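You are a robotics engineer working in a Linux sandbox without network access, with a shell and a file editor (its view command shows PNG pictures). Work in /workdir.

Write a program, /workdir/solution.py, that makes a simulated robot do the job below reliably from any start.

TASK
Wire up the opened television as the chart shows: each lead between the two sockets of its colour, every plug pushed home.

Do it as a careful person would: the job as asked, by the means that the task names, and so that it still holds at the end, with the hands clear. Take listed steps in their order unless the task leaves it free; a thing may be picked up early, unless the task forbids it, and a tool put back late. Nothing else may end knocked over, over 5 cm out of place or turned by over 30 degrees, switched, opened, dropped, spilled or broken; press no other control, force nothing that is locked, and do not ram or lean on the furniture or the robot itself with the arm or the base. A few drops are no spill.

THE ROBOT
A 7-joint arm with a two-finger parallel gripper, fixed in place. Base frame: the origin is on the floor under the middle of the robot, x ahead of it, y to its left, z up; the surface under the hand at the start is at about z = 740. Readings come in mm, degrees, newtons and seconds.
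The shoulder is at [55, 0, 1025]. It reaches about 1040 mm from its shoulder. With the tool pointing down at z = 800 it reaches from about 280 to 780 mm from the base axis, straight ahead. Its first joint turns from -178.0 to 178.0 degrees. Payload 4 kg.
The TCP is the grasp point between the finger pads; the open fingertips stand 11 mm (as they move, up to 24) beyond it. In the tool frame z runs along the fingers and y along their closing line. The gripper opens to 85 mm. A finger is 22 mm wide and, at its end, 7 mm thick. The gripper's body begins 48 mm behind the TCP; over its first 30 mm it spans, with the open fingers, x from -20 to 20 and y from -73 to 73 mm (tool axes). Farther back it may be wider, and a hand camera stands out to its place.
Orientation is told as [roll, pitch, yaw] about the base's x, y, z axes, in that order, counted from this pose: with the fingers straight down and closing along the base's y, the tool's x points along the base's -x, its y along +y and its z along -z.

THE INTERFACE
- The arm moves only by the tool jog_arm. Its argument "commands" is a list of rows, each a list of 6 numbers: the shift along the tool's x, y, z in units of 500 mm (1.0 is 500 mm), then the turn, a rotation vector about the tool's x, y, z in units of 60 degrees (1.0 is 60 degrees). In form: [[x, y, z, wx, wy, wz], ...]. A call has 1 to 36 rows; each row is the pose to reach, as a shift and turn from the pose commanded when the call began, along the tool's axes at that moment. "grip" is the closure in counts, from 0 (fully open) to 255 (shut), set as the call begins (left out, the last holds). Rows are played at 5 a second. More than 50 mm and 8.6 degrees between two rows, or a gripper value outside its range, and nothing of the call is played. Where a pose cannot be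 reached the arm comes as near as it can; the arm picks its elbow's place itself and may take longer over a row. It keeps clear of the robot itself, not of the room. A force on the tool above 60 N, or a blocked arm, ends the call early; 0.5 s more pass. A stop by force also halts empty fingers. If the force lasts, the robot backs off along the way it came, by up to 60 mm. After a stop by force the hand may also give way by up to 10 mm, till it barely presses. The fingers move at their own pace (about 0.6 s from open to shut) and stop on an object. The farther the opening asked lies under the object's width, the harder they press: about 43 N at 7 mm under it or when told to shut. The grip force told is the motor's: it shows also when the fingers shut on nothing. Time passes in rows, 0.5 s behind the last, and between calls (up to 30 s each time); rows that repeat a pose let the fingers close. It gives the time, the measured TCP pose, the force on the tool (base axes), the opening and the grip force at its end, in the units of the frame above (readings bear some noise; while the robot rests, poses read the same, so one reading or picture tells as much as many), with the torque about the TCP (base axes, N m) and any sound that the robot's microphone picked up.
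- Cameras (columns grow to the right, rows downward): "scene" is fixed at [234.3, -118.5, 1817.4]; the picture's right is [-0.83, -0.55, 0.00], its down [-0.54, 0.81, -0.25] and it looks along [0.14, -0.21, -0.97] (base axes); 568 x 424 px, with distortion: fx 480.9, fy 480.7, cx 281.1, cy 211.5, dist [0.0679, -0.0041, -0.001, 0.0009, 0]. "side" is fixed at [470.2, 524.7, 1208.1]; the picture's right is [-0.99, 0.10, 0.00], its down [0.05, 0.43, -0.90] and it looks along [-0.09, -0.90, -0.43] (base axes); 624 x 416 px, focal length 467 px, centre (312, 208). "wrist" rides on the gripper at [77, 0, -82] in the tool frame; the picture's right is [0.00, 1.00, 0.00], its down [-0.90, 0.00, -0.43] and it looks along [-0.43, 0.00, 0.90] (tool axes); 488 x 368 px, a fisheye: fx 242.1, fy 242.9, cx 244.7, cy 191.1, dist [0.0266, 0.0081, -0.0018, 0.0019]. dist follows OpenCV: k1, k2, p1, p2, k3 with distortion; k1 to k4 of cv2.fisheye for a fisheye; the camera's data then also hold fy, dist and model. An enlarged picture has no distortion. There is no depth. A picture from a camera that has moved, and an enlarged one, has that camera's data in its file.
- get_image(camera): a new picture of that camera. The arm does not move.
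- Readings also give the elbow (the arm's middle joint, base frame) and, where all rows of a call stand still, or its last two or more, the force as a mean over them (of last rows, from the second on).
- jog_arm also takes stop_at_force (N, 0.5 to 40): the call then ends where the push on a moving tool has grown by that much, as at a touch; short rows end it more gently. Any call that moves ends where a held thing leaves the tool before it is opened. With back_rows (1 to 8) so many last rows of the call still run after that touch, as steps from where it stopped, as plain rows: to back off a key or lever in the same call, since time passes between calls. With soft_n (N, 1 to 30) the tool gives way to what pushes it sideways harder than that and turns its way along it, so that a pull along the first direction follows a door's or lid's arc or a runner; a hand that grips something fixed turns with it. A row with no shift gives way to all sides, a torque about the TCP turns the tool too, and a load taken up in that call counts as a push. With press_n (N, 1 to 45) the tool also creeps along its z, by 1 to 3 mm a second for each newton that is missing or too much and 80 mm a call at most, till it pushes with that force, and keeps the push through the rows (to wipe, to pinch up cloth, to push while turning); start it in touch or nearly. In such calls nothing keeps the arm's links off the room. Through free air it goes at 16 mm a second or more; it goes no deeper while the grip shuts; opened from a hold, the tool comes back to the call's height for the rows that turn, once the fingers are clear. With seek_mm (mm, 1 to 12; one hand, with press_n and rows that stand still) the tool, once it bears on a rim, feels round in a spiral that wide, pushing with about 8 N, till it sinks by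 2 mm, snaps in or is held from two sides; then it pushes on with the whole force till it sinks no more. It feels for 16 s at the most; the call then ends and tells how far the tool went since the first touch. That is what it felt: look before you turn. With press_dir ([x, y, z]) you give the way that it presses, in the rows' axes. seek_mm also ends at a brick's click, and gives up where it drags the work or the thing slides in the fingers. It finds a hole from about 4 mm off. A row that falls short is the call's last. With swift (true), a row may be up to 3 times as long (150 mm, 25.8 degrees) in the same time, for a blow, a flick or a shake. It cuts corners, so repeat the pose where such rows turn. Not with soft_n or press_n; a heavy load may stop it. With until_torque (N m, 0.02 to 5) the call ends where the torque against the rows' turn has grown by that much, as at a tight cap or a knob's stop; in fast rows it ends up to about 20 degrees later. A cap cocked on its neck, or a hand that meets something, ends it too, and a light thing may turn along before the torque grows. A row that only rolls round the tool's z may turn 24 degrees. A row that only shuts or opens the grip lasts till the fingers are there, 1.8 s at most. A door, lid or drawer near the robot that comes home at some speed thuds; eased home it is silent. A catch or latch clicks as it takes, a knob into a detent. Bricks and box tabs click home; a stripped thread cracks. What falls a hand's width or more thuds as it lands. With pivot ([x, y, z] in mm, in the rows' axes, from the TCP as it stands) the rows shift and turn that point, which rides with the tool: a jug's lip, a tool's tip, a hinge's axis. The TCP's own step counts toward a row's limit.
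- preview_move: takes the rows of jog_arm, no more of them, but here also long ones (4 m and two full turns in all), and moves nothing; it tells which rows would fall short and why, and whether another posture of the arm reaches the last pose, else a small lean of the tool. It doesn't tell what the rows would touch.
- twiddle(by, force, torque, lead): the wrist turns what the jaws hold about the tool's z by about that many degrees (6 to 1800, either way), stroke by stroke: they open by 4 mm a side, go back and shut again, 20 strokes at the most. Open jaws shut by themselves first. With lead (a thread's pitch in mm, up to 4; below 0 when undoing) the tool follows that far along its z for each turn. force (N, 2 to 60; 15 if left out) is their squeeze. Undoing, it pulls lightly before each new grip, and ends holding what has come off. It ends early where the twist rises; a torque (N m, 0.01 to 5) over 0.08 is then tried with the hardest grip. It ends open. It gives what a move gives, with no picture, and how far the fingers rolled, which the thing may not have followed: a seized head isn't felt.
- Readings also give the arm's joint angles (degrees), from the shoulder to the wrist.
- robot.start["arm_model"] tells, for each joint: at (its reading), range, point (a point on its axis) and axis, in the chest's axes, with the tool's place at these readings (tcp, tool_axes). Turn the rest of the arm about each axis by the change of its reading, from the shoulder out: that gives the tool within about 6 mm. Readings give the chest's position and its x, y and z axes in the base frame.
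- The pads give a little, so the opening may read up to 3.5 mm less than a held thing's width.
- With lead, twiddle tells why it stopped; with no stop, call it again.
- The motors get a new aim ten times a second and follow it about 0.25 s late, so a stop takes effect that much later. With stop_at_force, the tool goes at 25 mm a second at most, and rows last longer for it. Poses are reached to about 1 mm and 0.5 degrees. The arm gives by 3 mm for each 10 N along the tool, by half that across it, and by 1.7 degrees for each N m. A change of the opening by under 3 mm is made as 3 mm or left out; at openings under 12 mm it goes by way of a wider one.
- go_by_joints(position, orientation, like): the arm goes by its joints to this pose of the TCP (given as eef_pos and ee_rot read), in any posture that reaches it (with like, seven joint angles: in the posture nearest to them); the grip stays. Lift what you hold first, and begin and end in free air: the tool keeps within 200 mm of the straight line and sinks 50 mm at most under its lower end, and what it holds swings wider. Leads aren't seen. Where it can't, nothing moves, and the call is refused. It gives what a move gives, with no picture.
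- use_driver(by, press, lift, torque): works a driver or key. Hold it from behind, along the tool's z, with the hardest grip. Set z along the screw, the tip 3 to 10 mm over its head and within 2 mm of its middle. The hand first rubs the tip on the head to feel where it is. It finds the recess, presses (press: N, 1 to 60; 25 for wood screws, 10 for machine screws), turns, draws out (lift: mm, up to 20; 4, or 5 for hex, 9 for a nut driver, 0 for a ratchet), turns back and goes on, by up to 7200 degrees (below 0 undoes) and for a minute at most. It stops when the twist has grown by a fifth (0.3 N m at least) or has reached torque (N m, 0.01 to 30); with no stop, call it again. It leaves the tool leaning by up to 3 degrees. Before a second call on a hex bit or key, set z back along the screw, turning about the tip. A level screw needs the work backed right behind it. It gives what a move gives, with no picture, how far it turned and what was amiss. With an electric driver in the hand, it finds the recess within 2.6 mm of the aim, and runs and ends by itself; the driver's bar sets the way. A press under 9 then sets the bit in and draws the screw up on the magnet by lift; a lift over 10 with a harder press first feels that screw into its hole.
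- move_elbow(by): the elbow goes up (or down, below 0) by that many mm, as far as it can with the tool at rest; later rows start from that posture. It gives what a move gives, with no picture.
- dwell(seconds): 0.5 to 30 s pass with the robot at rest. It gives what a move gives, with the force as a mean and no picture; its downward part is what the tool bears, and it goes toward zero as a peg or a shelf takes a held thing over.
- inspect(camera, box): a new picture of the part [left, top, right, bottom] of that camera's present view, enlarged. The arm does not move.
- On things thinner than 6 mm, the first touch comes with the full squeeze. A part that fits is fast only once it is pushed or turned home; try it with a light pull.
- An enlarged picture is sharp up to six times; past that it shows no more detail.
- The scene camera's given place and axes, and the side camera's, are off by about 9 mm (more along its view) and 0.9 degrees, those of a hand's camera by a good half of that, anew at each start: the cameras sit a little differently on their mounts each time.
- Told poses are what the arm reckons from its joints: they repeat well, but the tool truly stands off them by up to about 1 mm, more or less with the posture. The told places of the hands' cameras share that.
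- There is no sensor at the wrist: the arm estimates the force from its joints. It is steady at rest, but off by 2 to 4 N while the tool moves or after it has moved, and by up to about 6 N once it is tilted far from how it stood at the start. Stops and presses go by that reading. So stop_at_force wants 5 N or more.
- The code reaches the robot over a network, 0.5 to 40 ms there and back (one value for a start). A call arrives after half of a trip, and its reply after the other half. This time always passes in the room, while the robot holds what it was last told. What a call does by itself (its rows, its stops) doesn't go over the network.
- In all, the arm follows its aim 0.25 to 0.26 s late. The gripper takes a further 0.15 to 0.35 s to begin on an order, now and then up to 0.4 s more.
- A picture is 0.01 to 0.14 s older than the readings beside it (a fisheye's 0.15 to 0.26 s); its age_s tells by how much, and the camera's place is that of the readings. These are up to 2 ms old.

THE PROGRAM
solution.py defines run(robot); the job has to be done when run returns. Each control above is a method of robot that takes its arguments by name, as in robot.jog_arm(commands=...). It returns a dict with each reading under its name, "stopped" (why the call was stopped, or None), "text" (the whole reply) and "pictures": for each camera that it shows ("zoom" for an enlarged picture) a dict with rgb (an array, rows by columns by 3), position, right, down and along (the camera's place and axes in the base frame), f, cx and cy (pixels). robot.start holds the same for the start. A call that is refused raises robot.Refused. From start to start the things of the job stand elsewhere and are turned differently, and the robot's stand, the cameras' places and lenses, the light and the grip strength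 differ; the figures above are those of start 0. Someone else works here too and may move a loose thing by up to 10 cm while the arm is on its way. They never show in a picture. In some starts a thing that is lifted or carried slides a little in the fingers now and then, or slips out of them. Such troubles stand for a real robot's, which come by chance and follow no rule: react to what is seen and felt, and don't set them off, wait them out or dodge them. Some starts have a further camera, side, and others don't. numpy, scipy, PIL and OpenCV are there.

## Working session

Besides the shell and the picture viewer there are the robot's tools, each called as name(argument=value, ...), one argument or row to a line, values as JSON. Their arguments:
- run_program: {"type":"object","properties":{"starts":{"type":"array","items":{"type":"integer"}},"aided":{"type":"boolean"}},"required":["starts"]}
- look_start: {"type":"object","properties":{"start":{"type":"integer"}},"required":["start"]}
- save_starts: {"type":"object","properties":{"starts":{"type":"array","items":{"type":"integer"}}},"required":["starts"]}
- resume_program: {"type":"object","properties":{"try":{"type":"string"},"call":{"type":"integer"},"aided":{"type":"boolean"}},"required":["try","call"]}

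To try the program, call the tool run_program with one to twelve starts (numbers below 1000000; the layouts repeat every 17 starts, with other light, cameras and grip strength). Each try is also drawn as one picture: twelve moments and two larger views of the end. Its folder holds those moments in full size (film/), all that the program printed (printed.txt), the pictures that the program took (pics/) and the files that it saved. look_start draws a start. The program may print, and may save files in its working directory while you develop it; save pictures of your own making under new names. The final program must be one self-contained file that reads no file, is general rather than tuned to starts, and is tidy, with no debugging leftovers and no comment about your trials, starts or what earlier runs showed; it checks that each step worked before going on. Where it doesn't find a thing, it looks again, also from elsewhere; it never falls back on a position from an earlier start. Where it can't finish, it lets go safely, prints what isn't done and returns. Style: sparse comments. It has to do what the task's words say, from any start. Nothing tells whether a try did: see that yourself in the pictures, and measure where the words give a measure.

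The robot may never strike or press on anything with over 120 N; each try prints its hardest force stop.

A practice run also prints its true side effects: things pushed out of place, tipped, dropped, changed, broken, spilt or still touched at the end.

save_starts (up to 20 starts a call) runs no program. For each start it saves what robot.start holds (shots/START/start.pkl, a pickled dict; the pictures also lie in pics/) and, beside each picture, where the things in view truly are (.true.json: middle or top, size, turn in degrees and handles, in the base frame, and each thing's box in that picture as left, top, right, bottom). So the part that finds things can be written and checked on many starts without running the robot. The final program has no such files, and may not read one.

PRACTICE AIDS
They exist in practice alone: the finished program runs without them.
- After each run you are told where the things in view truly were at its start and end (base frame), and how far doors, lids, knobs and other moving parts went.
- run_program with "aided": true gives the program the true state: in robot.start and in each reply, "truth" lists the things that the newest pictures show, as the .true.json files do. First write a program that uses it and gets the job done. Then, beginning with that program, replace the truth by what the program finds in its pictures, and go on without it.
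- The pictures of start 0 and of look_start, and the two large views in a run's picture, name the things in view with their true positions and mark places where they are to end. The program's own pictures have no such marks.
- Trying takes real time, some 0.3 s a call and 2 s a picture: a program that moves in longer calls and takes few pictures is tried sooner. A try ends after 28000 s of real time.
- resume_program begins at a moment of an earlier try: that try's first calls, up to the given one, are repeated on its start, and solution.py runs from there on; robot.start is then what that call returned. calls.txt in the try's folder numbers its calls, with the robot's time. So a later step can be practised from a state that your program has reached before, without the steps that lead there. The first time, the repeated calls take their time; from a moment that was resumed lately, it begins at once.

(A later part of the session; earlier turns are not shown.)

```bash
cd /workdir; cat src/h_job.py
```

```text
# Where to look for loose plugs: the middle and the half sizes of each zone, and the plugs' height there.
INSIDE = ((0, 0), (180, 235), 8)
BESIDE = [((50, side * 400), (270, 240), TABLE + 7) for side in (1, -1)]
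BEYOND = [((100, side * 620), (300, 260), TABLE + 7) for side in (1, -1)]


class Job:
    def __init__(self, robot):
        self.arm, self.tv, self.bare, self.home = Arm(robot), None, None, set()
        self.tries, self.misses, self.holding = collections.Counter(), collections.defaultdict(list), None

    def height(self, z):
        return self.tv.p[2] + z

    def facing(self, x, y, z, yaw):
        return self.tv * Pose([x, y, z], turn(yaw))

    def seat(self, side, colour):
        return self.tv * socket_pose(side, colour)

    def overhang(self, side, colour):
        """Where the free end of a lead comes to lie when it has been laid across from the other socket."""
        return self.facing(socket_pose(-side, colour).p[0], side * (SPAN - FACE + SHOULDER), 17, 90 * side)

    def plan(self, colour, plug, bumps=NO_BUMPS):
        return plan_grasp(self.arm, self.tv, colour, plug, bumps, self.home)

    def first_side(self, colour):
        """The socket to begin with, so that the free end comes to lie clear of tall parts."""
        return min(ROWS, key=lambda side: max(self.plan(colour, self.overhang(-side, colour).shift(y=drift)).cost
                                              for drift in (-12, 0, 12)) - 2 * side)

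    def open_sides(self, colour):
        return [side for side in ROWS if (side, colour) not in self.home]

    def failures(self, colour, plug):
        """The plug's poses in the attempts that failed at about this place."""
        return [miss for miss in self.misses[colour] if np.linalg.norm((miss.p - plug.p)[:2]) < 15]

    def doubt(self, colour, plug):
        return len(self.failures(colour, plug))

    def overview(self, zone):
        arm, ((x, y), _, level) = self.arm, zone
        arm.travel(arm.drawn_in(self.facing(x - 50, y * 0.88, level + 293, 180)), self.height(170), rest=2, opening=85)
        arm.raise_elbow()
        return arm.look(self.tv.out([0.6 * x, y, level]), 230 if y else 250)

    def survey(self, zone, colours):
        """The leads that have a loose plug in a zone."""
        view, tv, ((x, y), half, level) = self.overview(zone), self.tv, zone
        if zone is INSIDE:
            view.discount(self.bare, self.height(0))

        def free(colour, X):
            q = tv.into(X)
            allowed = (q[..., 0] > -190) & ((np.abs(q[..., :2]) < (170, 218)).all(-1) == (zone is INSIDE))
            for side in set(ROWS) - set(self.open_sides(colour)):
                allowed &= np.linalg.norm(X - self.seat(side, colour).out([-3, 0, 0]), axis=-1) > 17
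            return allowed

        leads = []
        for colour in colours:
            found = spot_plugs(view, colour, tv.shift(x, y, level), half, lambda X: free(colour, X))
            found = [(score - 0.1 * self.doubt(colour, plug), plug) for score, plug in found if self.doubt(colour, plug) < 5]
            if found:
                found.sort(key=lambda f: -f[0])
                leads.append(Lead(view, colour, found if len(self.open_sides(colour)) > 1 else found[:1], self.height(level - 4)))
        return leads

    def measure(self, colour, guess, spread):
        """Looks at a plug from above, on either side, and from behind."""
        arm, views, yaw = self.arm, [], guess.angles()[0]
        self.misses[colour].append(guess)
        for distance, slant, aside in ((165, 0, 40), (165, 0, -40), (185, 30, 0)):
            pose = vantage(guess.p, yaw, distance, slant, 0, aside)
            arm.travel(arm.drawn_in(pose.lift(max(0, self.height(55) - pose.p[2]))), self.height(70), rest=2,
                       opening=WIDTH[colour] + 12)
            views.append(arm.look(guess.p, 26 + spread))
        points = lattice(Pose(guess.p, turn(yaw)), spread, spread, np.arange(-0.8 * spread, spread, 1.5), 1.5)
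        rotations = [turn(yaw + a, b, c) for a in range(-24, 25, 8) for b in (-12, 0, 12, 24) for c in (-25, 0, 25, 90)]
        fits = [(score, *fit_plug(views, pose, colour)) for score, pose in search_plug(views, colour, points, rotations, 6)]
        score, plug, agreement = max(fits, key=lambda fit: fit[0] + fit[2])
        sockets = [self.seat(side, colour).out([SHOULDER + SOCKET_DEPTH / 2, 0, 0]) for side in ROWS]
        if score < 0.55 or agreement < 0.45 or np.linalg.norm(sockets - plug.p, axis=1).min() < 9:
            raise Mishap('the %s plug is not where it was seen' % colour)
        if abs(plug.angles()[2]) > 90:
            plug = plug * Pose(np.zeros(3), turn(0, 0, 180))
        # This stands as a failure until the plug has been moved.
        self.misses[colour][-1:] = [plug, plug]
        return plug

    def take(self, colour, plug, grasp):
        """Grips a plug; gives its pose in the hand."""
        arm = self.arm
        if abs((grasp.hand.inverse() * plug).angles()[2]) > 27:
            raise Mishap('the %s plug lies on its side' % colour)
        if grasp.hand.into(plug.p)[2] < -28:
            raise Mishap('there is no room for the fingers beside the %s plug' % colour)
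        arm.travel(grasp.hand.shift(z=28), self.height(60), speed=25, opening=grasp.opening)
        arm.move(grasp.hand, speed=5, rest=1, stop_at_force=12)
        short = grasp.hand.into(arm.pose.p)[2]
        if arm.pose.into(plug.p)[2] < -28.5 or not arm.near(grasp.hand.shift(z=short), 3, 3):
            raise Mishap('the fingers met something beside the %s plug' % colour)
        if short > 1.5:
            arm.move(arm.pose.shift(z=1 if arm.stopped else short), rest=1)
        arm.grip(0)
        if not -2 < arm.gap - WIDTH[colour] < 3.5:
            raise Mishap('the fingers did not close on the %s plug' % colour)
        self.holding = WIDTH[colour]
        seen = arm.pose.inverse() * plug
        _, pitch, roll = seen.angles()
        askew = max(arm.gap - WIDTH[colour] - 0.2, 0) * 5
        return Pose(seen.p * [1, 0, 1], turn(0, pitch, np.clip(roll, -askew, askew)))

    def pinch(self, lead, plug, side):
        """Grips the cord behind a plug that cannot be taken; gives the plug's pose in the hand."""
        arm, grasp = self.arm, plan_pinch(self.arm, self.tv, lead, plug, self.home)
        roll = max((miss.angles()[2] for miss in self.failures(lead.colour, plug)), key=abs)
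        if abs(roll) > TIPPING:
            seat = self.seat(side, lead.colour).lift(30)
            roll = min(TIPPING * side, -TIPPING * side, key=lambda r: abs(arm.excess(seat.nudge([0, 0, 0, -r, 0, 0]), 20)))
        self.misses[lead.colour].append(plug)
        arm.travel(grasp.hand.lift(35), self.height(70), speed=25, opening=grasp.opening)
        arm.move(grasp.hand.lift(-1.5), speed=4, rest=1, stop_at_force=7)
        arm.move(arm.pose.lift(0.7), rest=1)
        arm.grip(0)
        if not 0.3 < arm.gap < 5.5:
            raise Mishap('the fingers did not close on the %s cord' % lead.colour)
        self.holding = 2 * CORD
        return Pose([np.linalg.norm((plug.p - arm.pose.p)[:2]), 0, CORD - FINGERTIP], turn(0, 0, roll))

    def held(self, colour, hold, view=None):
        """Checks how the plug sits between the fingers."""
        hold, agreement = fit_held(view or self.arm.look((self.arm.pose * hold).p, 28), hold, colour)
        if agreement < 0.42 or abs(hold.angles()[1]) > 18:
            raise Mishap('the %s plug sits badly in the fingers' % colour)
        return hold

    def clear(self, hand):
        return hand.lift(max(0, 3 + intrusion(self.tv, hand.out(hand_points(self.arm.gap)), self.home)))

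    def carry(self, colour, *goals, **options):
        self.misses[colour].clear()
        if not self.arm.move(*goals, **options) or self.arm.gap < self.holding - 4:
            raise Mishap('the %s lead was lost or caught on the way' % colour)

    def let_go(self, rise=45):
        self.holding = None
        self.arm.grip(self.arm.gap + 7)
        self.arm.move(self.arm.pose.shift(z=20), self.arm.pose.lift(rise), speed=12, rest=1)

    def put_down(self):
        """Lowers whatever the hand still holds, lets go and rises."""
        arm = self.arm
        if self.holding and arm.gap > self.holding - 3.7:
            under = np.vstack([hand_points(arm.gap), grid(Pose([7.5, 0, -26]), 14, 8, 4).reshape(-1, 3)])
            room = -intrusion(self.tv, arm.pose.out(under), self.home)
            if room > 3:
                arm.move(arm.pose.lift(2 - room), speed=5, stop_at_force=8)
        self.let_go(max(45, self.height(90) - arm.pose.p[2]))

    def set_aside(self, colour, plug, hold, bumps):
        """Lays a held plug down where the fingers can get at it better."""
        flat = Pose(np.r_[plug.p[:2], self.height(TABLE + HALF_HEIGHT)], turn(plug.angles()[0]))
        places = [flat.shift(x, y) for x in (0, -12, 15) for y in (-45, 45, -25, 25)]
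        place = min(places, key=lambda p: self.plan(colour, p, bumps).cost + max(0, -150 - self.tv.into(p.p)[0]))
        place = self.arm.leaned(place.lift(2) * hold.inverse())
        self.carry(colour, self.arm.pose.lift(14), place.lift(16), place, speed=8, rest=1)
        self.let_go()

    def lift(self, colour, hold, towards):
        """Peels the lead off the table till it hangs free."""
        arm, start = self.arm, self.arm.pose
        way = unit((towards - start.p) * [1, 1, 0])
        level = turn(start.angles()[0]) @ hold.R.T
        places = self.tv.into([start.p + along * way + up * UP for along, up in arc()[1:]])
        places[:, 0] = np.minimum(places[:, 0], max(self.tv.into(start.p)[0], 90))
        places[:, 2] = np.minimum(places[:, 2], CARRY)
        x, y, _ = places[-1]
        poses = [arm.drawn_in(Pose(self.tv.out(p), level)) for p in [*places, (x, y, CARRY), (min(x, 20), y, CARRY)]]
        self.carry(colour, start.lift(10), speed=5, stop_at_force=15)
        self.carry(colour, *poses, speed=30)

    def lay(self, colour, hold, side):
        """Brings the hanging lead over the television and lays it across, its held plug before the socket."""
        front = self.seat(side, colour).shift(x=-STANDOFF)
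        plugs = [front.shift(4 - along, 0, up) for along, up in arc()[:1:-1]] + [front.shift(-1, 0, 26)]
        x, y, _ = self.tv.into(plugs[0].p)
        above = [self.facing(at, y, CARRY - DEPTH, 90 * side) for at in (min(x, 0), x)]
        self.carry(colour, *[plug * hold.inverse() for plug in above], speed=35, rest=3)
        self.carry(colour, *[self.clear(plug * hold.inverse()) for plug in plugs], speed=16)

    def bring(self, colour, hold, side, height, *places):
        """Raises the free end of a plugged-in lead, with some slack, and takes it through these places."""
        arm, plug = self.arm, self.arm.pose * hold
        slack = unit((self.seat(-side, colour).p - plug.p) * [1, 1, 0])
        high = Pose(np.r_[(plug.p + 25 * slack)[:2], self.height(height)], turn(plug.angles()[0]))
        self.carry(colour, Pose(arm.pose.p + 6 * slack + 14 * UP, arm.pose.R), speed=6, stop_at_force=15)
        self.carry(colour, *[self.clear(place * hold.inverse()) for place in (high, *places)], speed=12)

    def lay_over(self, colour, hold, side):
        """Lays the free end of a plugged-in lead beyond the sockets, where the fingers can get at it."""
        place = self.overhang(side, colour)
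        place = min((place.shift(y=y) for y in (0, -12, 12)), key=lambda p: round(self.plan(colour, p).cost))
        self.bring(colour, hold, side, 50, place.shift(-18, 0, 33), place.shift(-4, 0, 8))
        self.let_go()

    def press(self, way, newtons, rows, tip=None):
        """Pushes along that way, rocking about the plug's tip if that is given; gives how far the hand has come."""
        options = dict(press_n=newtons, press_dir=(FLIP @ self.arm.pose.R.T @ way).tolist())
        poses = [self.arm.pose] * rows
        if tip is not None:
            rocks = ((0, -2, 0), (2, -2, 1), (0, 0, 1.5), (-2, 1, 0), (0, 0, -1.5), (2, -2, -1), (-2, -2, 0), (0, -1, 0))
            poses[:0] = [(self.arm.pose * tip).nudge([0, 0, 0, *rock]) * tip.inverse() for rock in rocks]
            poses[len(rocks):] = [poses[len(rocks) - 1]] * rows
        self.arm.play(poses, **options)
        return self.arm.pose.p @ way

    def push_in(self, seat, hold, forces):
        """Pushes until the nose has sunk in; gives where it touched and how far it went from there."""
        way = seat.R[:, 0]
        touch = self.press(way, 6, 5)
        contact = seat.into((self.arm.pose * hold).out([TIP, 0, 0]))[0] - SHOULDER
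        travel = self.press(way, 26, 6) - touch
        for newtons in forces:
            if travel < 5.3:
                travel = self.press(way, newtons, 4, hold.shift(TIP)) - touch
        return contact, self.press(way, 2, 4) - touch

    def insert(self, colour, hold, side):
        """Lines the held plug up with its socket and pushes it in, harder and off centre only if it must."""
        arm, seat, travel = self.arm, self.seat(side, colour), 0
        for attempt, (aside, up) in enumerate(((0, 0), (0, 0), (0, 1.5), (0, -1.5), (1.2, 0), (-1.2, 0), (0, 0))):
            self.carry(colour, seat.shift(-STANDOFF) * hold.inverse(), speed=5, rest=2, stop_at_force=12)
            view = arm.look(seat.out([-5, 0, 0]), 30)
            hold = self.held(colour, hold, view)
            found, agreement = fit_socket(view, seat, colour, arm.pose * hold)
            if agreement > 0.45:
                seat = found
            if not (-27 < hold.p[2] < -12 and 2 < hold.p[0] < 15):
                break
            self.carry(colour, seat.shift(SHOULDER - TIP - 2, aside, up + 0.2) * hold.inverse(), speed=4, rest=2)
            contact, travel = self.push_in(seat, hold, (26, 33, 42)[:1 + (attempt > 0) + (attempt > 5)])
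            slip = (fit_held(arm.look((arm.pose * hold).p, 28), hold, colour, True)[0].p - hold.p)[0] / 0.6
            travel += min(slip + 0.7, 0)
            if travel > 3.5:
                break
            if abs(contact - 0.3) > 2:
                # The touch tells the plug's distance from the camera, which the picture leaves open.
                sight = hold.p - CAMERA
                hold = Pose(hold.p - sight * np.clip(contact - 0.3, -4, 4) / sight[0], hold.R)
            self.carry(colour, arm.pose.shift(x=-9), speed=3, rest=1)
        if travel <= 3.5:
            raise Mishap('the %s plug does not go in' % colour)
        self.let_go()
        self.secure(side, colour)

    def gape(self, side, colour):
        arm, seat = self.arm, self.seat(side, colour)
        arm.travel(arm.drawn_in(vantage(seat.p, seat.angles()[0], 155, 0)), self.height(70), speed=30, rest=2)
        return fit_joint(arm.look(seat.p, 32), seat, colour)

    def secure(self, side, colour):
        """Looks whether a plug is home and pushes it again if it is not quite."""
        seat = self.seat(side, colour)
        self.home.discard((side, colour))
        gape = self.gape(side, colour)
        for newtons in (33, 38, 44):
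            if gape is None or not (0.9 if newtons < 35 else 1.2) < gape < 6:
                break
            plug = seat.shift(-gape)
            hold = self.take(colour, plug, self.plan(colour, plug))
            self.press(seat.R[:, 0], newtons, 5, hold.shift(TIP))
            self.press(seat.R[:, 0], 2, 4)
            self.let_go()
            gape = self.gape(side, colour)
        if gape is None or gape > 1.2:
            raise Mishap('the %s plug is not home' % colour)
        self.home.add((side, colour))

    def reseat(self, colour, plug):
        """Draws out a plug that sticks in its socket and puts it in anew; False if it is not in a socket."""
        for side in self.open_sides(colour):
            seat = self.seat(side, colour)
            if (np.abs(seat.into(plug.p)) < (6.5, 3, 3)).all():
                with contextlib.suppress(Mishap):
                    self.secure(side, colour)
                    return True
                hold = self.take(colour, plug, self.plan(colour, plug))
                self.carry(colour, self.arm.pose.shift(x=-9), speed=3, rest=1)
                self.insert(colour, hold, side)
                return True
        return False

    def begin(self, leads):
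        """Takes the lead that comes away most easily and plugs in one end."""
        options = []
        for lead in leads:
            bumps = np.vstack([NO_BUMPS] + [other.bumps() for other in leads if other is not lead])
            for k, plug in enumerate(lead.plugs):
                cost = self.plan(lead.colour, plug, bumps).cost + 40 * lead.covered + 30 * ramp(lead.clarity, 1.0, 0.6)
                options.append((cost + 2 * self.tries[lead.colour] + 10 * self.doubt(lead.colour, plug), lead, k, bumps))
        _, lead, k, bumps = min(options, key=lambda option: option[0])
        colour, plug, side = lead.colour, lead.plugs[k], self.first_side(lead.colour)
        other = lead.plugs[1 - k].p if len(lead.plugs) > 1 else plug.out([-SPAN, 0, 0])
        self.tries[colour] += 1
        if self.doubt(colour, plug) >= 2:
            hold = self.pinch(lead, plug, side)
            self.lift(colour, Pose(hold.p), other)
            self.lay(colour, hold, side)
            return self.put_down()
        on_table = self.tv.into(plug.p)[2] < -20
        plug = self.measure(colour, plug, 12 if on_table else 20)
        if self.reseat(colour, plug):
            return None
        hold = self.take(colour, plug, self.plan(colour, plug, bumps))
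        if on_table and hold.p[2] < -DEPTH - 4.8:
            return self.set_aside(colour, plug, hold, bumps)
        hold = self.held(colour, hold)
        self.lift(colour, hold, other)
        self.lay(colour, hold, side)
        return self.insert(colour, hold, side)

    def locate(self, side, colour):
        """Searches for the free end of a lead whose other end is home."""
        for zone in [INSIDE] + BESIDE:
            for lead in self.survey(zone, [colour]):
                if np.linalg.norm(lead.plugs[0].p - self.seat(-side, colour).p) < SPAN + 30:
                    return lead
        self.misses[colour].clear()
        raise Mishap('the free end of the %s lead is not to be seen' % colour)

    def finish(self, colour):
        """Plugs in the second end of a lead."""
        (side,), plug = self.open_sides(colour), None
        self.tries[colour] += 1
        if not self.misses[colour]:
            with contextlib.suppress(Mishap):
                plug = self.measure(colour, self.overhang(side, colour), 20)
        if plug is None:
            lead = self.locate(side, colour)
            if self.doubt(colour, lead.plugs[0]) >= 2:
                return self.lay_over(colour, self.pinch(lead, lead.plugs[0], side), side)
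            plug = self.measure(colour, lead.plugs[0], 20)
        if self.reseat(colour, plug):
            return None
        hold = self.take(colour, plug, self.plan(colour, plug))
        try:
            hold = self.held(colour, hold)
            self.bring(colour, hold, side, 36, self.seat(side, colour).shift(-STANDOFF, 0, 26))
            return self.insert(colour, hold, side)
        except Mishap:
            if self.holding and self.arm.gap > self.holding - 4:
                self.lay_over(colour, hold, side)
            raise

    def review(self):
        for side, colour in sorted(self.home, key=lambda socket: tuple(socket_pose(*socket).p[1::-1])):
            self.secure(side, colour)

    def step(self, zones):
        """Does the next thing that is to be done; False if there is none."""
        pending = sorted((c for c in WIDTH if self.open_sides(c) and self.tries[c] < 20), key=lambda c: self.tries[c])
        half_done = [c for c in pending if len(self.open_sides(c)) == 1]
        loose = [c for c in pending if c not in half_done]
        if half_done and (self.tries[half_done[0]] < 12 or not loose):
            self.finish(half_done[0])
            return True
        for least in (1.15, 0.8) if loose else ():
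            for zone in [INSIDE] + zones:
                leads = [lead for lead in self.survey(zone, loose) if lead.clarity > (0.6 if zone is INSIDE else least)]
                if leads:
                    zones.sort(key=lambda other: other is not zone)
                    self.begin(leads)
                    return True
        for colour in loose:
            self.tries[colour] += 7
            self.misses[colour].clear()
        return bool(pending)

    def work(self):
        self.tv, zones = find_television(self.arm), BESIDE + BEYOND
        self.bare = self.overview(INSIDE)
        for _ in range(90):
            try:
                if not self.step(zones):
                    return self.review()
            except (Mishap, self.arm.robot.Refused) as mishap:
                print('Trying again:', mishap)
                self.put_down()
        return None
```

```bash
cd /workdir; cat src/a_model.py src/b_tv.py src/e_arm.py src/f_setup.py
```

```text
"""Wires up the opened television: each lead between the two sockets of its colour."""
import collections
import contextlib
import itertools

import cv2
import numpy as np
from scipy.optimize import least_squares
from scipy.spatial.transform import Rotation

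# Television frame: x towards the chart, y to the left, z up from the boards' faces (mm).
ROWS = {1: ('blue', 'orange', 'red', 'yellow', 'purple', 'green', 'white'),
        -1: ('orange', 'red', 'blue', 'yellow', 'white', 'purple', 'green')}
PITCH, FACE = 38.0, 95.0
SOCKET_DEPTH, SOCKET_TOP, SOCKET_WALL, MOUTH_Z = 14.0, 16.5, 3.5, 7.4
TABLE = -36.5
BOARDS = (('blue', -130, 92, -205, -95), ('amber', -18, 92, 95, 205), ('amber', 96, 130, -205, -95),
          ('green', 96, 130, 95, 205), ('green', -57, -21, 95, 205), ('grey', -130, 130, -90, 90))
# The mat, the casing, its clamps and the tall parts: x from, x to, y from, y to, top.
PARTS = ((-154, 154, -229, 229, -29), (-140, 140, -215, 215, -6), (-140, 140, 90, 215, 1), (-140, 140, -215, -90, 1),
         (-164, -138, -164, -128, 2), (-164, -138, 128, 164, 2), (138, 164, -164, -128, 2), (138, 164, 128, 164, 2),
         (64, 76, -140, -128, 19), (17, 53, -184, -148, 14), (-46, -14, -198, -186, 19),
         (-100, -76, -197, -166, 10), (34, 64, 145, 181, 21), (74, 86, 169, 199, 19),
         (8, 20, 133, 145, 19), (8, 20, 186, 198, 19), (-116, -62, 136, 201, 16))

# Plug frame: x along the nose, z up, origin halfway between the back and the tip.
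WIDTH = dict(red=20.0, blue=20.0, orange=16.0, yellow=16.0, purple=16.0, green=13.0, white=13.0)
BACK, SHOULDER, TIP, HALF_HEIGHT = -13.5, 6.5, 13.5, 6.5
NOSE_INSET, NOSE_HALF_HEIGHT, BEVEL, NOSE_BEVEL = 2.0, 3.0, 1.0, 0.75
RELIEF = (4.0, 2.9, 6.0)
MOUTH = (1.65, 3.1)
CORD, SPAN = 2.0, 221.0

# Hand frame: at the TCP, z up the fingers, x away from the camera; a held plug has the same axes.
FINGERTIP, FINGER_HALF_WIDTH, FINGER_THICKNESS = 24.0, 11.0, 7.0
CAMERA = np.array([-77.0, 0.0, 82.0])
DEPTH, STANDOFF, CARRY, TIPPING = 19.0, 15.0, 245.0, 60.0

# Hue, the deviations at which it counts fully and not at all, and the saturation it needs.
HUES = dict(red=(1, 9, 15, 0.48), orange=(22, 9, 13, 0.55), yellow=(50, 9, 14, 0.55), green=(128, 25, 40, 0.35),
            blue=(221, 14, 24, 0.42), purple=(278, 18, 30, 0.32), amber=(38, 8, 14, 0.38))

FLIP = np.diag([-1.0, 1.0, -1.0])
UP = np.array([0.0, 0.0, 1.0])


def turn(yaw, pitch=0.0, roll=0.0):
    return Rotation.from_euler('xyz', [roll, pitch, yaw], degrees=True).as_matrix()


def wrap(angle):
    return (angle + 180.0) % 360.0 - 180.0


def unit(v):
    return v / (np.linalg.norm(v, axis=-1, keepdims=True) + 1e-12)


def ramp(x, zero, one):
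    return np.clip((x - zero) / (one - zero), 0, 1)


class Pose:
    def __init__(self, p, R=None):
        self.p = np.array(p, float)
        self.R = np.eye(3) if R is None else np.array(R, float)

    def __mul__(self, other):
        return Pose(self.out(other.p), self.R @ other.R)

    def inverse(self):
        return Pose(-self.R.T @ self.p, self.R.T)

    def out(self, x):
        return np.asarray(x, float) @ self.R.T + self.p

    def into(self, x):
        return (np.asarray(x, float) - self.p) @ self.R

    def shift(self, x=0.0, y=0.0, z=0.0):
        return Pose(self.out([x, y, z]), self.R)

    def lift(self, z):
        return Pose(self.p + z * UP, self.R)

    def nudge(self, d):
        return self * Pose(d[:3], Rotation.from_rotvec(d[3:6], degrees=True).as_matrix())

    def angles(self):
        """Yaw, pitch (nose down) and roll."""
        return Rotation.from_matrix(self.R).as_euler('xyz', degrees=True)[::-1]


class View:
    """A picture with its camera; `fix` corrects the camera's told place."""

    def __init__(self, picture, fix=np.zeros(6), hand=None, gap=85.0):
        self.rgb = np.ascontiguousarray(picture['rgb'], np.uint8)
        u, _, v = np.linalg.svd(np.array([picture['right'], picture['down'], picture['along']], float).T)
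        self.told = Pose(picture['position'], u @ v)
        self.cam = self.told.nudge(fix)
        self.f = np.array([picture['f'], picture.get('fy', picture['f'])], float)
        self.c = np.array([picture['cx'], picture['cy']], float)
        self.model, self.dist = picture.get('model'), picture.get('dist')
        self.hand, self.gap, self.cache = hand, gap, {}

    def project(self, X):
        x = self.cam.into(X)
        q = x[..., :2] / np.maximum(x[..., 2:], 1.0)
        if self.dist is not None:
            k, r2 = self.dist, np.minimum((q * q).sum(-1, keepdims=True), 1e4)
            if self.model == 'fisheye':
                t = np.arctan(np.sqrt(r2))
                q = q * t * np.polyval([k[3], k[2], k[1], k[0], 1], t * t) / np.sqrt(r2 + 1e-12)
            else:
                q = q * np.polyval([k[4], k[1], k[0], 1], np.minimum(r2, 1.0))
        return q * self.f + self.c

    def rays(self, uv):
        q = (np.asarray(uv, float) - self.c) / self.f
        return unit(np.concatenate([q, np.ones_like(q[..., :1])], -1) @ self.cam.R.T)

    def ground(self, uv, z):
        d = self.rays(uv)
        return self.cam.p + d * (z - self.cam.p[2]) / d[..., 2:]

    def scale(self, X):
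        return self.f[0] / max(self.cam.into(X)[2], 1.0)

    def inside(self, uv, margin=0):
        h, w = self.rgb.shape[:2]
        return (uv >= margin).all(-1) & (uv[..., 0] <= w - 1 - margin) & (uv[..., 1] <= h - 1 - margin)

    def hidden(self, X):
        """Which points the fingers may hide."""
        if self.hand is None:
            return np.zeros(X.shape[:-1], bool)
        eye, X = self.hand.into(self.cam.p), self.hand.into(X)
        tip, inner = np.interp(self.gap, (15, 35, 52, 85), (FINGERTIP, 23, 21, 12)), self.gap / 2 + 0.8
        eye = np.where(X[..., 1:2] < 0, eye * [1, -1, 1], eye)
        X = np.concatenate([X[..., :1], np.abs(X[..., 1:2]), X[..., 2:]], -1)
        return (blocked(eye, X, (-12, inner, -tip - 1), (12, inner + 9, 40 - tip))
                | blocked(eye, X, (-16, inner + 3, 17 - tip), (16, inner + 45, 90 - tip)))

    def tones(self):
        if 'tones' not in self.cache:
            self.cache['tones'] = np.log(cv2.GaussianBlur(self.rgb.astype(np.float32), (0, 0), 0.8) + 14)
        return self.cache['tones']

    def share(self, colour):
        """How much each pixel looks like that colour, from 0 to 1."""
        if colour not in self.cache:
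            self.cache[colour] = colour_share(self.rgb, colour)
        return self.cache[colour]

    def discount(self, bare, z):
        """Takes the colour out of all that an earlier picture from here showed too, shaded or not."""
        uv = np.stack(np.meshgrid(*map(np.arange, self.rgb.shape[1::-1])), -1)
        change = self.tones() - sample(bare.tones(), bare.project(self.ground(uv, z)), cv2.BORDER_REPLICATE)
        change -= np.median(change, (0, 1))
        fresh = ramp(np.maximum(change.max(-1), np.ptp(change, axis=-1) + 0.5 * np.minimum(change.max(-1), 0)), 0.06, 0.16)
        self.cache.update({colour: self.share(colour) * fresh for colour in WIDTH})


def sample(image, uv, border=cv2.BORDER_CONSTANT):
    return cv2.remap(image, uv.astype(np.float32), None, cv2.INTER_LINEAR, borderMode=border)


def grid(frame, half_x, half_y, step, z=0.0):
    xs, ys = np.arange(-half_x, half_x + 1e-6, step), np.arange(-half_y, half_y + 1e-6, step)
    return frame.out(np.stack(np.broadcast_arrays(xs[:, None], ys[None, :], z), -1))


def colour_share(rgb, colour):
    hue, sat, value = cv2.split(cv2.cvtColor(cv2.GaussianBlur(rgb.astype(np.float32), (0, 0), 0.7) / 255,
                                             cv2.COLOR_RGB2HSV))
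    if colour == 'grey':
        return ramp(sat, 0.25, 0.15) * ramp(value, 0.2, 0.3)
    if colour == 'black':
        return ramp(value, 0.24, 0.14)
    if colour == 'white':
        level = min(np.median(np.r_[value[sat < 0.25], 0.4]), 0.42)
        return ramp(sat, 0.32, 0.2) * ramp(value / level, 1.2, 1.55)
    centre, full, none, least = HUES[colour]
    return ramp(np.abs(wrap(hue - centre)), none, full) * ramp(sat / least, 0.8, 1.2) * ramp(value, 0.07, 0.14)


def match_television(view, frame, reach, step, yaws):
    """Slides and turns the boards' colour pattern over the view; gives the score and the pose."""
    uv = view.project(grid(frame, reach + 260, reach + 260, step))
    maps = {c: sample(view.share(c), uv) for c in ('blue', 'amber', 'green', 'grey')}
    best = (-1.0, frame)
    for yaw in yaws:
        cells = grid(Pose(np.zeros(3), turn(-yaw)), 260, 260, step)
        shapes = {c: np.zeros(cells.shape[:2], np.float32) for c in maps}
        for c, x0, x1, y0, y1 in BOARDS:
            shapes[c] += (ramp(np.minimum(cells[..., 0] - x0, x1 - cells[..., 0]), -step / 2, step / 2)
                          * ramp(np.minimum(cells[..., 1] - y0, y1 - cells[..., 1]), -step / 2, step / 2))
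        score = np.prod([np.maximum(cv2.matchTemplate(maps[c], shapes[c] / shapes[c].sum(), cv2.TM_CCORR), 0) + 0.02
                         for c in maps], 0) ** 0.25
        i, j = np.unravel_index(score.argmax(), score.shape)
        if score[i, j] > best[0]:
            best = (score[i, j], frame * Pose([i * step - reach, j * step - reach, 0], turn(yaw)))
    return best


def calibrate(pictures, tv):
    """Finds the hand camera's mounting error and the boards' height from print seen in several pictures."""
    sift, step, spots = cv2.SIFT_create(contrastThreshold=0.02), 0.5, []
    for picture in pictures:
        view = View(picture)
        uv = view.project(grid(tv, 150, 230, step)).astype(np.float32)
        flat = cv2.cvtColor(sample(view.rgb, uv), cv2.COLOR_RGB2GRAY)
        keys, codes = sift.detectAndCompute(flat, view.inside(uv, 6).astype(np.uint8))
        if len(keys) > 10:
            at = np.array([k.pt for k in keys], np.float32)
            spots.append((picture, at * step, sample(uv, at[None])[0], codes))
    pairs = []
    for i, a in enumerate(spots):
        for j, b in enumerate(spots[:i]):
            good = np.array([(m.queryIdx, m.trainIdx) for m, n in cv2.BFMatcher().knnMatch(a[3], b[3], k=2)
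                             if m.distance < 0.75 * n.distance
                             and np.linalg.norm(a[1][m.queryIdx] - b[1][m.trainIdx]) < 40])
            if len(good) > 8:
                good = good[::1 + len(good) // 120]
                pairs.append((i, j, a[2][good[:, 0]], b[2][good[:, 1]]))
    if len(pairs) < 5:
        return None

    def misfit(x):
        views = [View(s[0], x[:6]) for s in spots]
        gaps = [(views[i].ground(a, x[6]) - views[j].ground(b, x[6]))[:, :2].ravel() for i, j, a, b in pairs]
        return np.concatenate(gaps + [x[:3] / 20, x[3:6] / 2])

    x = np.r_[np.zeros(6), tv.p[2]]
    for loss, scale in (('soft_l1', 1.0), ('cauchy', 0.4)):
        fit = least_squares(misfit, x, loss=loss, f_scale=scale)
        x = fit.x
    return (x[:6], x[6]) if np.median(np.abs(fit.fun)) < 0.8 else None


def socket_pose(side, colour):
    """Pose of a plug that is home, in the television's frame."""
    return Pose([(3 - ROWS[side].index(colour)) * PITCH, side * (FACE - SHOULDER), MOUTH_Z], turn(90 * side))


SOCKETS = [(side, colour) for side in ROWS for colour in ROWS[side]]


class Mishap(Exception):
    """A step did not work."""


class Arm:
    """Moves the hand without winding up the wrist, and takes pictures with it."""

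    def __init__(self, robot):
        self.robot, self.fix = robot, np.zeros(6)
        self.read(robot.start)
        self.lens = robot.start['pictures']['wrist']
        self.mount = self.pose.inverse() * View(self.lens).told
        model = robot.start['arm_model']
        point = np.array(model['point']) + robot.start['chest position']
        self.shoulder = np.r_[point[0, :2], point[1, 2]]
        upper = np.linalg.norm(np.cross(point[3] - point[1], model['axis'][1]))
        lower = np.linalg.norm(np.cross(point[5] - point[3], model['axis'][3]))
        folded = np.radians(np.abs(model['range'][3]).max())
        self.span = np.hypot(upper + lower * np.cos(folded), lower * np.sin(folded)) + 3, upper + lower - 8
        self.wrist = np.linalg.norm(np.subtract(model['point'][5], model['tcp']))

    def read(self, reply):
        roll, pitch, yaw = reply['ee_rot']
        self.pose = Pose(reply['eef_pos'], turn(yaw, pitch, roll))
        self.gap, self.force = reply['finger_gap'], np.array(reply['force'], float)
        self.joints, self.stopped = np.array(reply['joint angles']), reply['stopped']
        return reply

    def bearing(self, p):
        return np.degrees(np.arctan2(*(p - self.shoulder)[1::-1]))

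    def twist(self, pose):
        """About what the last joint reads at this pose."""
        return wrap(pose.angles()[0] - self.bearing(pose.out([0, 0, self.wrist])) - 180)

    def excess(self, pose, margin=0.0):
        """How far the wrist would be beyond the arm's stretch; below 0, inside its fold."""
        distance = np.linalg.norm(pose.out([0, 0, self.wrist]) - self.shoulder)
        return distance - np.clip(distance, self.span[0] + margin, self.span[1] - margin)

    def leaned(self, pose):
        """The pose, with the hand leaning as far as its place requires."""
        axis = turn(self.bearing(pose.p)) @ [0, -0.5 * np.sign(self.excess(pose)), 0]
        for _ in range(80):
            if not self.excess(pose):
                break
            pose = Pose(pose.p, Rotation.from_rotvec(axis, degrees=True).as_matrix() @ pose.R)
        return pose

    def drawn_in(self, pose):
        """The pose, shifted into the arm's reach."""
        step = turn(self.bearing(pose.p)) @ [-4 * np.sign(self.excess(pose, 10)), 0, 0]
        for _ in range(120):
            if not self.excess(pose, 10):
                break
            pose = Pose(pose.p + step, pose.R)
        return pose

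    def path(self, a, b, speed):
        """Poses from a to b, one for each row; long ways go round the robot's column."""
        ends = []
        for pose in (a, b):
            out, (yaw, pitch, roll) = pose.p - self.shoulder, pose.angles()
            twist = wrap(yaw - self.bearing(pose.p) - 180)
            ends.append([self.bearing(pose.p), np.hypot(*out[:2]), pose.p[2], twist, pitch, roll])
        ends = np.array(ends)
        angle = np.degrees(Rotation.from_matrix(a.R.T @ b.R).magnitude())
        if angle < 20:
            ends[1, 3] = ends[0, 3] + wrap(ends[1, 3] - ends[0, 3])
        elif abs(ends[0, 3] - self.joints[6]) > 270 and a is self.pose:
            ends[0, 3] += 360 * np.sign(self.joints[6])
        change = ends[1] - ends[0]
        straight = np.linalg.norm(b.p - a.p) < 160
        length = np.linalg.norm(b.p - a.p) if straight else np.linalg.norm(
            [np.radians(change[0]) * ends[:, 1].max(), change[1], change[2]])
        swing = np.linalg.norm([change[0] + change[3], change[4], change[5]])
        count = max(1, int(np.ceil(max(length / speed, swing / min(7.5, 2 + speed / 5)))))
        poses = []
        for t in np.arange(1, count + 1) / count:
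            bearing, radius, z, twist, pitch, roll = ends[0] + t * change
            p = np.r_[self.shoulder[:2], z] + turn(bearing) @ [radius, 0, 0]
            poses.append(Pose(a.p + t * (b.p - a.p) if straight else p, turn(bearing + twist + 180, pitch, roll)))
        return poses

    def play(self, poses, **options):
        """Runs through the poses in as few calls as possible; True if nothing stopped the hand."""
        poses = list(poses)
        while poses:
            rows, last = [], self.pose
            while poses and len(rows) < 36:
                pose, gap = poses[0], last.inverse() * poses[0]
                excess = max(np.linalg.norm(gap.p) / 49, np.degrees(Rotation.from_matrix(gap.R).magnitude()) / 8.4)
                if excess > 1:
                    pose = last.nudge(np.r_[gap.p, Rotation.from_matrix(gap.R).as_rotvec(degrees=True)] / np.ceil(excess))
                step = self.pose.inverse() * pose
                swing = Rotation.from_matrix(step.R).as_rotvec(degrees=True)
                if np.linalg.norm(swing) > 170:
                    break
                rows.append([float(v) for v in np.r_[FLIP @ step.p / 500, FLIP @ swing / 60]])
                last = pose
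                if excess <= 1:
                    poses.pop(0)
            self.read(self.robot.jog_arm(commands=rows, **options))
            options.pop('grip', None)
            if self.stopped or not self.near(last, 8, 5):
                return False
        return True

    def near(self, pose, mm, degrees):
        gap = self.pose.inverse() * pose
        return np.linalg.norm(gap.p) < mm and np.degrees(Rotation.from_matrix(gap.R).magnitude()) < degrees

    def move(self, *goals, speed=45, rest=0, opening=None, **options):
        poses, last = [], self.pose
        for goal in goals:
            poses += [self.leaned(p) for p in self.path(last, goal, speed)]
            last = goal
        if opening is not None:
            options['grip'] = self.counts(opening)
        return self.play(poses + poses[-1:] * rest, **options)

    def travel(self, goal, height, speed=45, **options):
        """Up to at least that height, across and down."""
        goals = [goal]
        if np.linalg.norm((goal.p - self.pose.p)[:2]) > 120 or not self.near(Pose(self.pose.p, goal.R), 1, 25):
            goals = [p.lift(height - p.p[2]) for p in (self.pose, goal) if p.p[2] < height - 5] + goals
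        if not self.move(*goals, speed=speed, **options):
            self.move(self.pose.lift(max(height - self.pose.p[2], 20)))
            self.unwind(goal.lift(max(height - goal.p[2], 0)))
            if not self.move(goal, speed=speed, **options):
                raise Mishap('the hand cannot get to %s' % np.round(goal.p))

    def unwind(self, goal):
        """Goes to a pose in free air with the elbow up."""
        goal = self.leaned(goal)
        like = [self.bearing(goal.p), 25, 0, 95, 0, 60, float(np.clip(self.twist(goal), -170, 170))]
        try:
            self.read(self.robot.go_by_joints(position=goal.p.tolist(), orientation=goal.angles()[::-1].tolist(),
                                              like=[float(v) for v in like]))
        except self.robot.Refused:
            pass

    def raise_elbow(self):
        if abs(self.joints[2]) > 20:
            try:
                self.read(self.robot.move_elbow(by=250))
            except self.robot.Refused:
                pass

    def hold_still(self, rows, **options):
        return self.read(self.robot.jog_arm(commands=[[0.0] * 6] * rows, **options))

    @staticmethod
    def counts(opening):
        return int(np.clip(round(3 * (85.2 - opening)), 0, 255))

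    def grip(self, opening):
        self.hold_still(1, grip=self.counts(opening))

    def look(self, point, radius):
        """An enlarged picture of what lies within that radius of a point."""
        lens = View(self.lens)
        lens.cam = (self.pose * self.mount).nudge(self.fix)
        sight = np.asarray(point, float) - lens.cam.p
        rim = [point + s * radius * unit(axis - sight * (axis @ sight) / (sight @ sight))
               for axis in lens.cam.R.T[:2] for s in (-1, 1)]
        uv, size = lens.project(np.array(rim)), np.array(lens.rgb.shape[1::-1])
        low = np.clip(uv.min(0), 0, size - 30)
        high = np.clip(uv.max(0), low + 30, size)
        reply = self.robot.inspect(camera='wrist', box=[int(v) for v in np.r_[low, high]])
        self.picture = dict(reply['pictures']['zoom'], position=self.pose.out(self.mount.p))
        return View(self.picture, self.fix, self.pose, self.gap)


def vantage(point, yaw, distance, slant, pitch=0.0, aside=0.0):
    """A pose of the hand whose camera sees the point from that distance, `slant` degrees off the vertical."""
    R = turn(yaw, pitch)
    sight = turn(yaw, 90 - slant) @ [1, 0, 0]
    return Pose(point - distance * sight - R @ (CAMERA - [0, aside, 0]), R)


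def find_television(arm):
    """Finds the television, and on it the hand camera's mounting error."""
    score, tv = match_television(View(arm.robot.start['pictures']['scene']), Pose([300, 0, 777]), 800, 10,
                                 np.arange(-180, 180, 6))
    arm.move(arm.pose.lift(max(1, 1080 - arm.pose.p[2])))
    places = [tv] + [Pose(turn(bearing) @ [480, 0, 0] + 777 * UP, turn(bearing)) for bearing in (0, -45, -90, 45, 90)]
    for place in places:
        arm.unwind(arm.drawn_in(Pose(place.out([-20, 0, 290]), place.R @ turn(180))))
        arm.hold_still(1)
        score, tv = match_television(arm.look(place.p, 300), place, 250, 8, np.arange(-180, 180, 5))
        if score > 0.45:
            break
    else:
        raise Mishap('the television was not found')
    for _ in range(3):
        yaw, pictures = tv.angles()[0], []
        for y, bearing, distance, slant, pitch, radius in (
                (0, 180, 370, 10, 0, 230), (150, 180, 270, 20, 0, 120), (-150, 180, 270, 20, 0, 120),
                (-130, 270, 270, 20, 20, 140), (-115, 270, 240, 50, -18, 135), (-150, 180, 270, 5, 15, 120),
                (130, 90, 270, 20, 20, 140), (115, 90, 240, 50, -18, 135)):
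            point = tv.out([0, y, 0])
            arm.travel(arm.drawn_in(vantage(point, yaw + bearing, distance, slant, pitch)), tv.p[2] + 120, rest=2)
            pictures.append((arm.look(point, radius), arm.picture)[1])
        found = calibrate(pictures, tv)
        if found is not None:
            arm.fix, tv.p[2] = found
            views = [View(picture, arm.fix) for picture in pictures]
            tv = match_television(views[0], tv, 30, 3, np.arange(-6, 6.1, 1))[1]
            tv, agreement = fit_mouths(views, tv)
            if agreement > 0.3:
                return tv
    raise Mishap('the sockets were not found')
```

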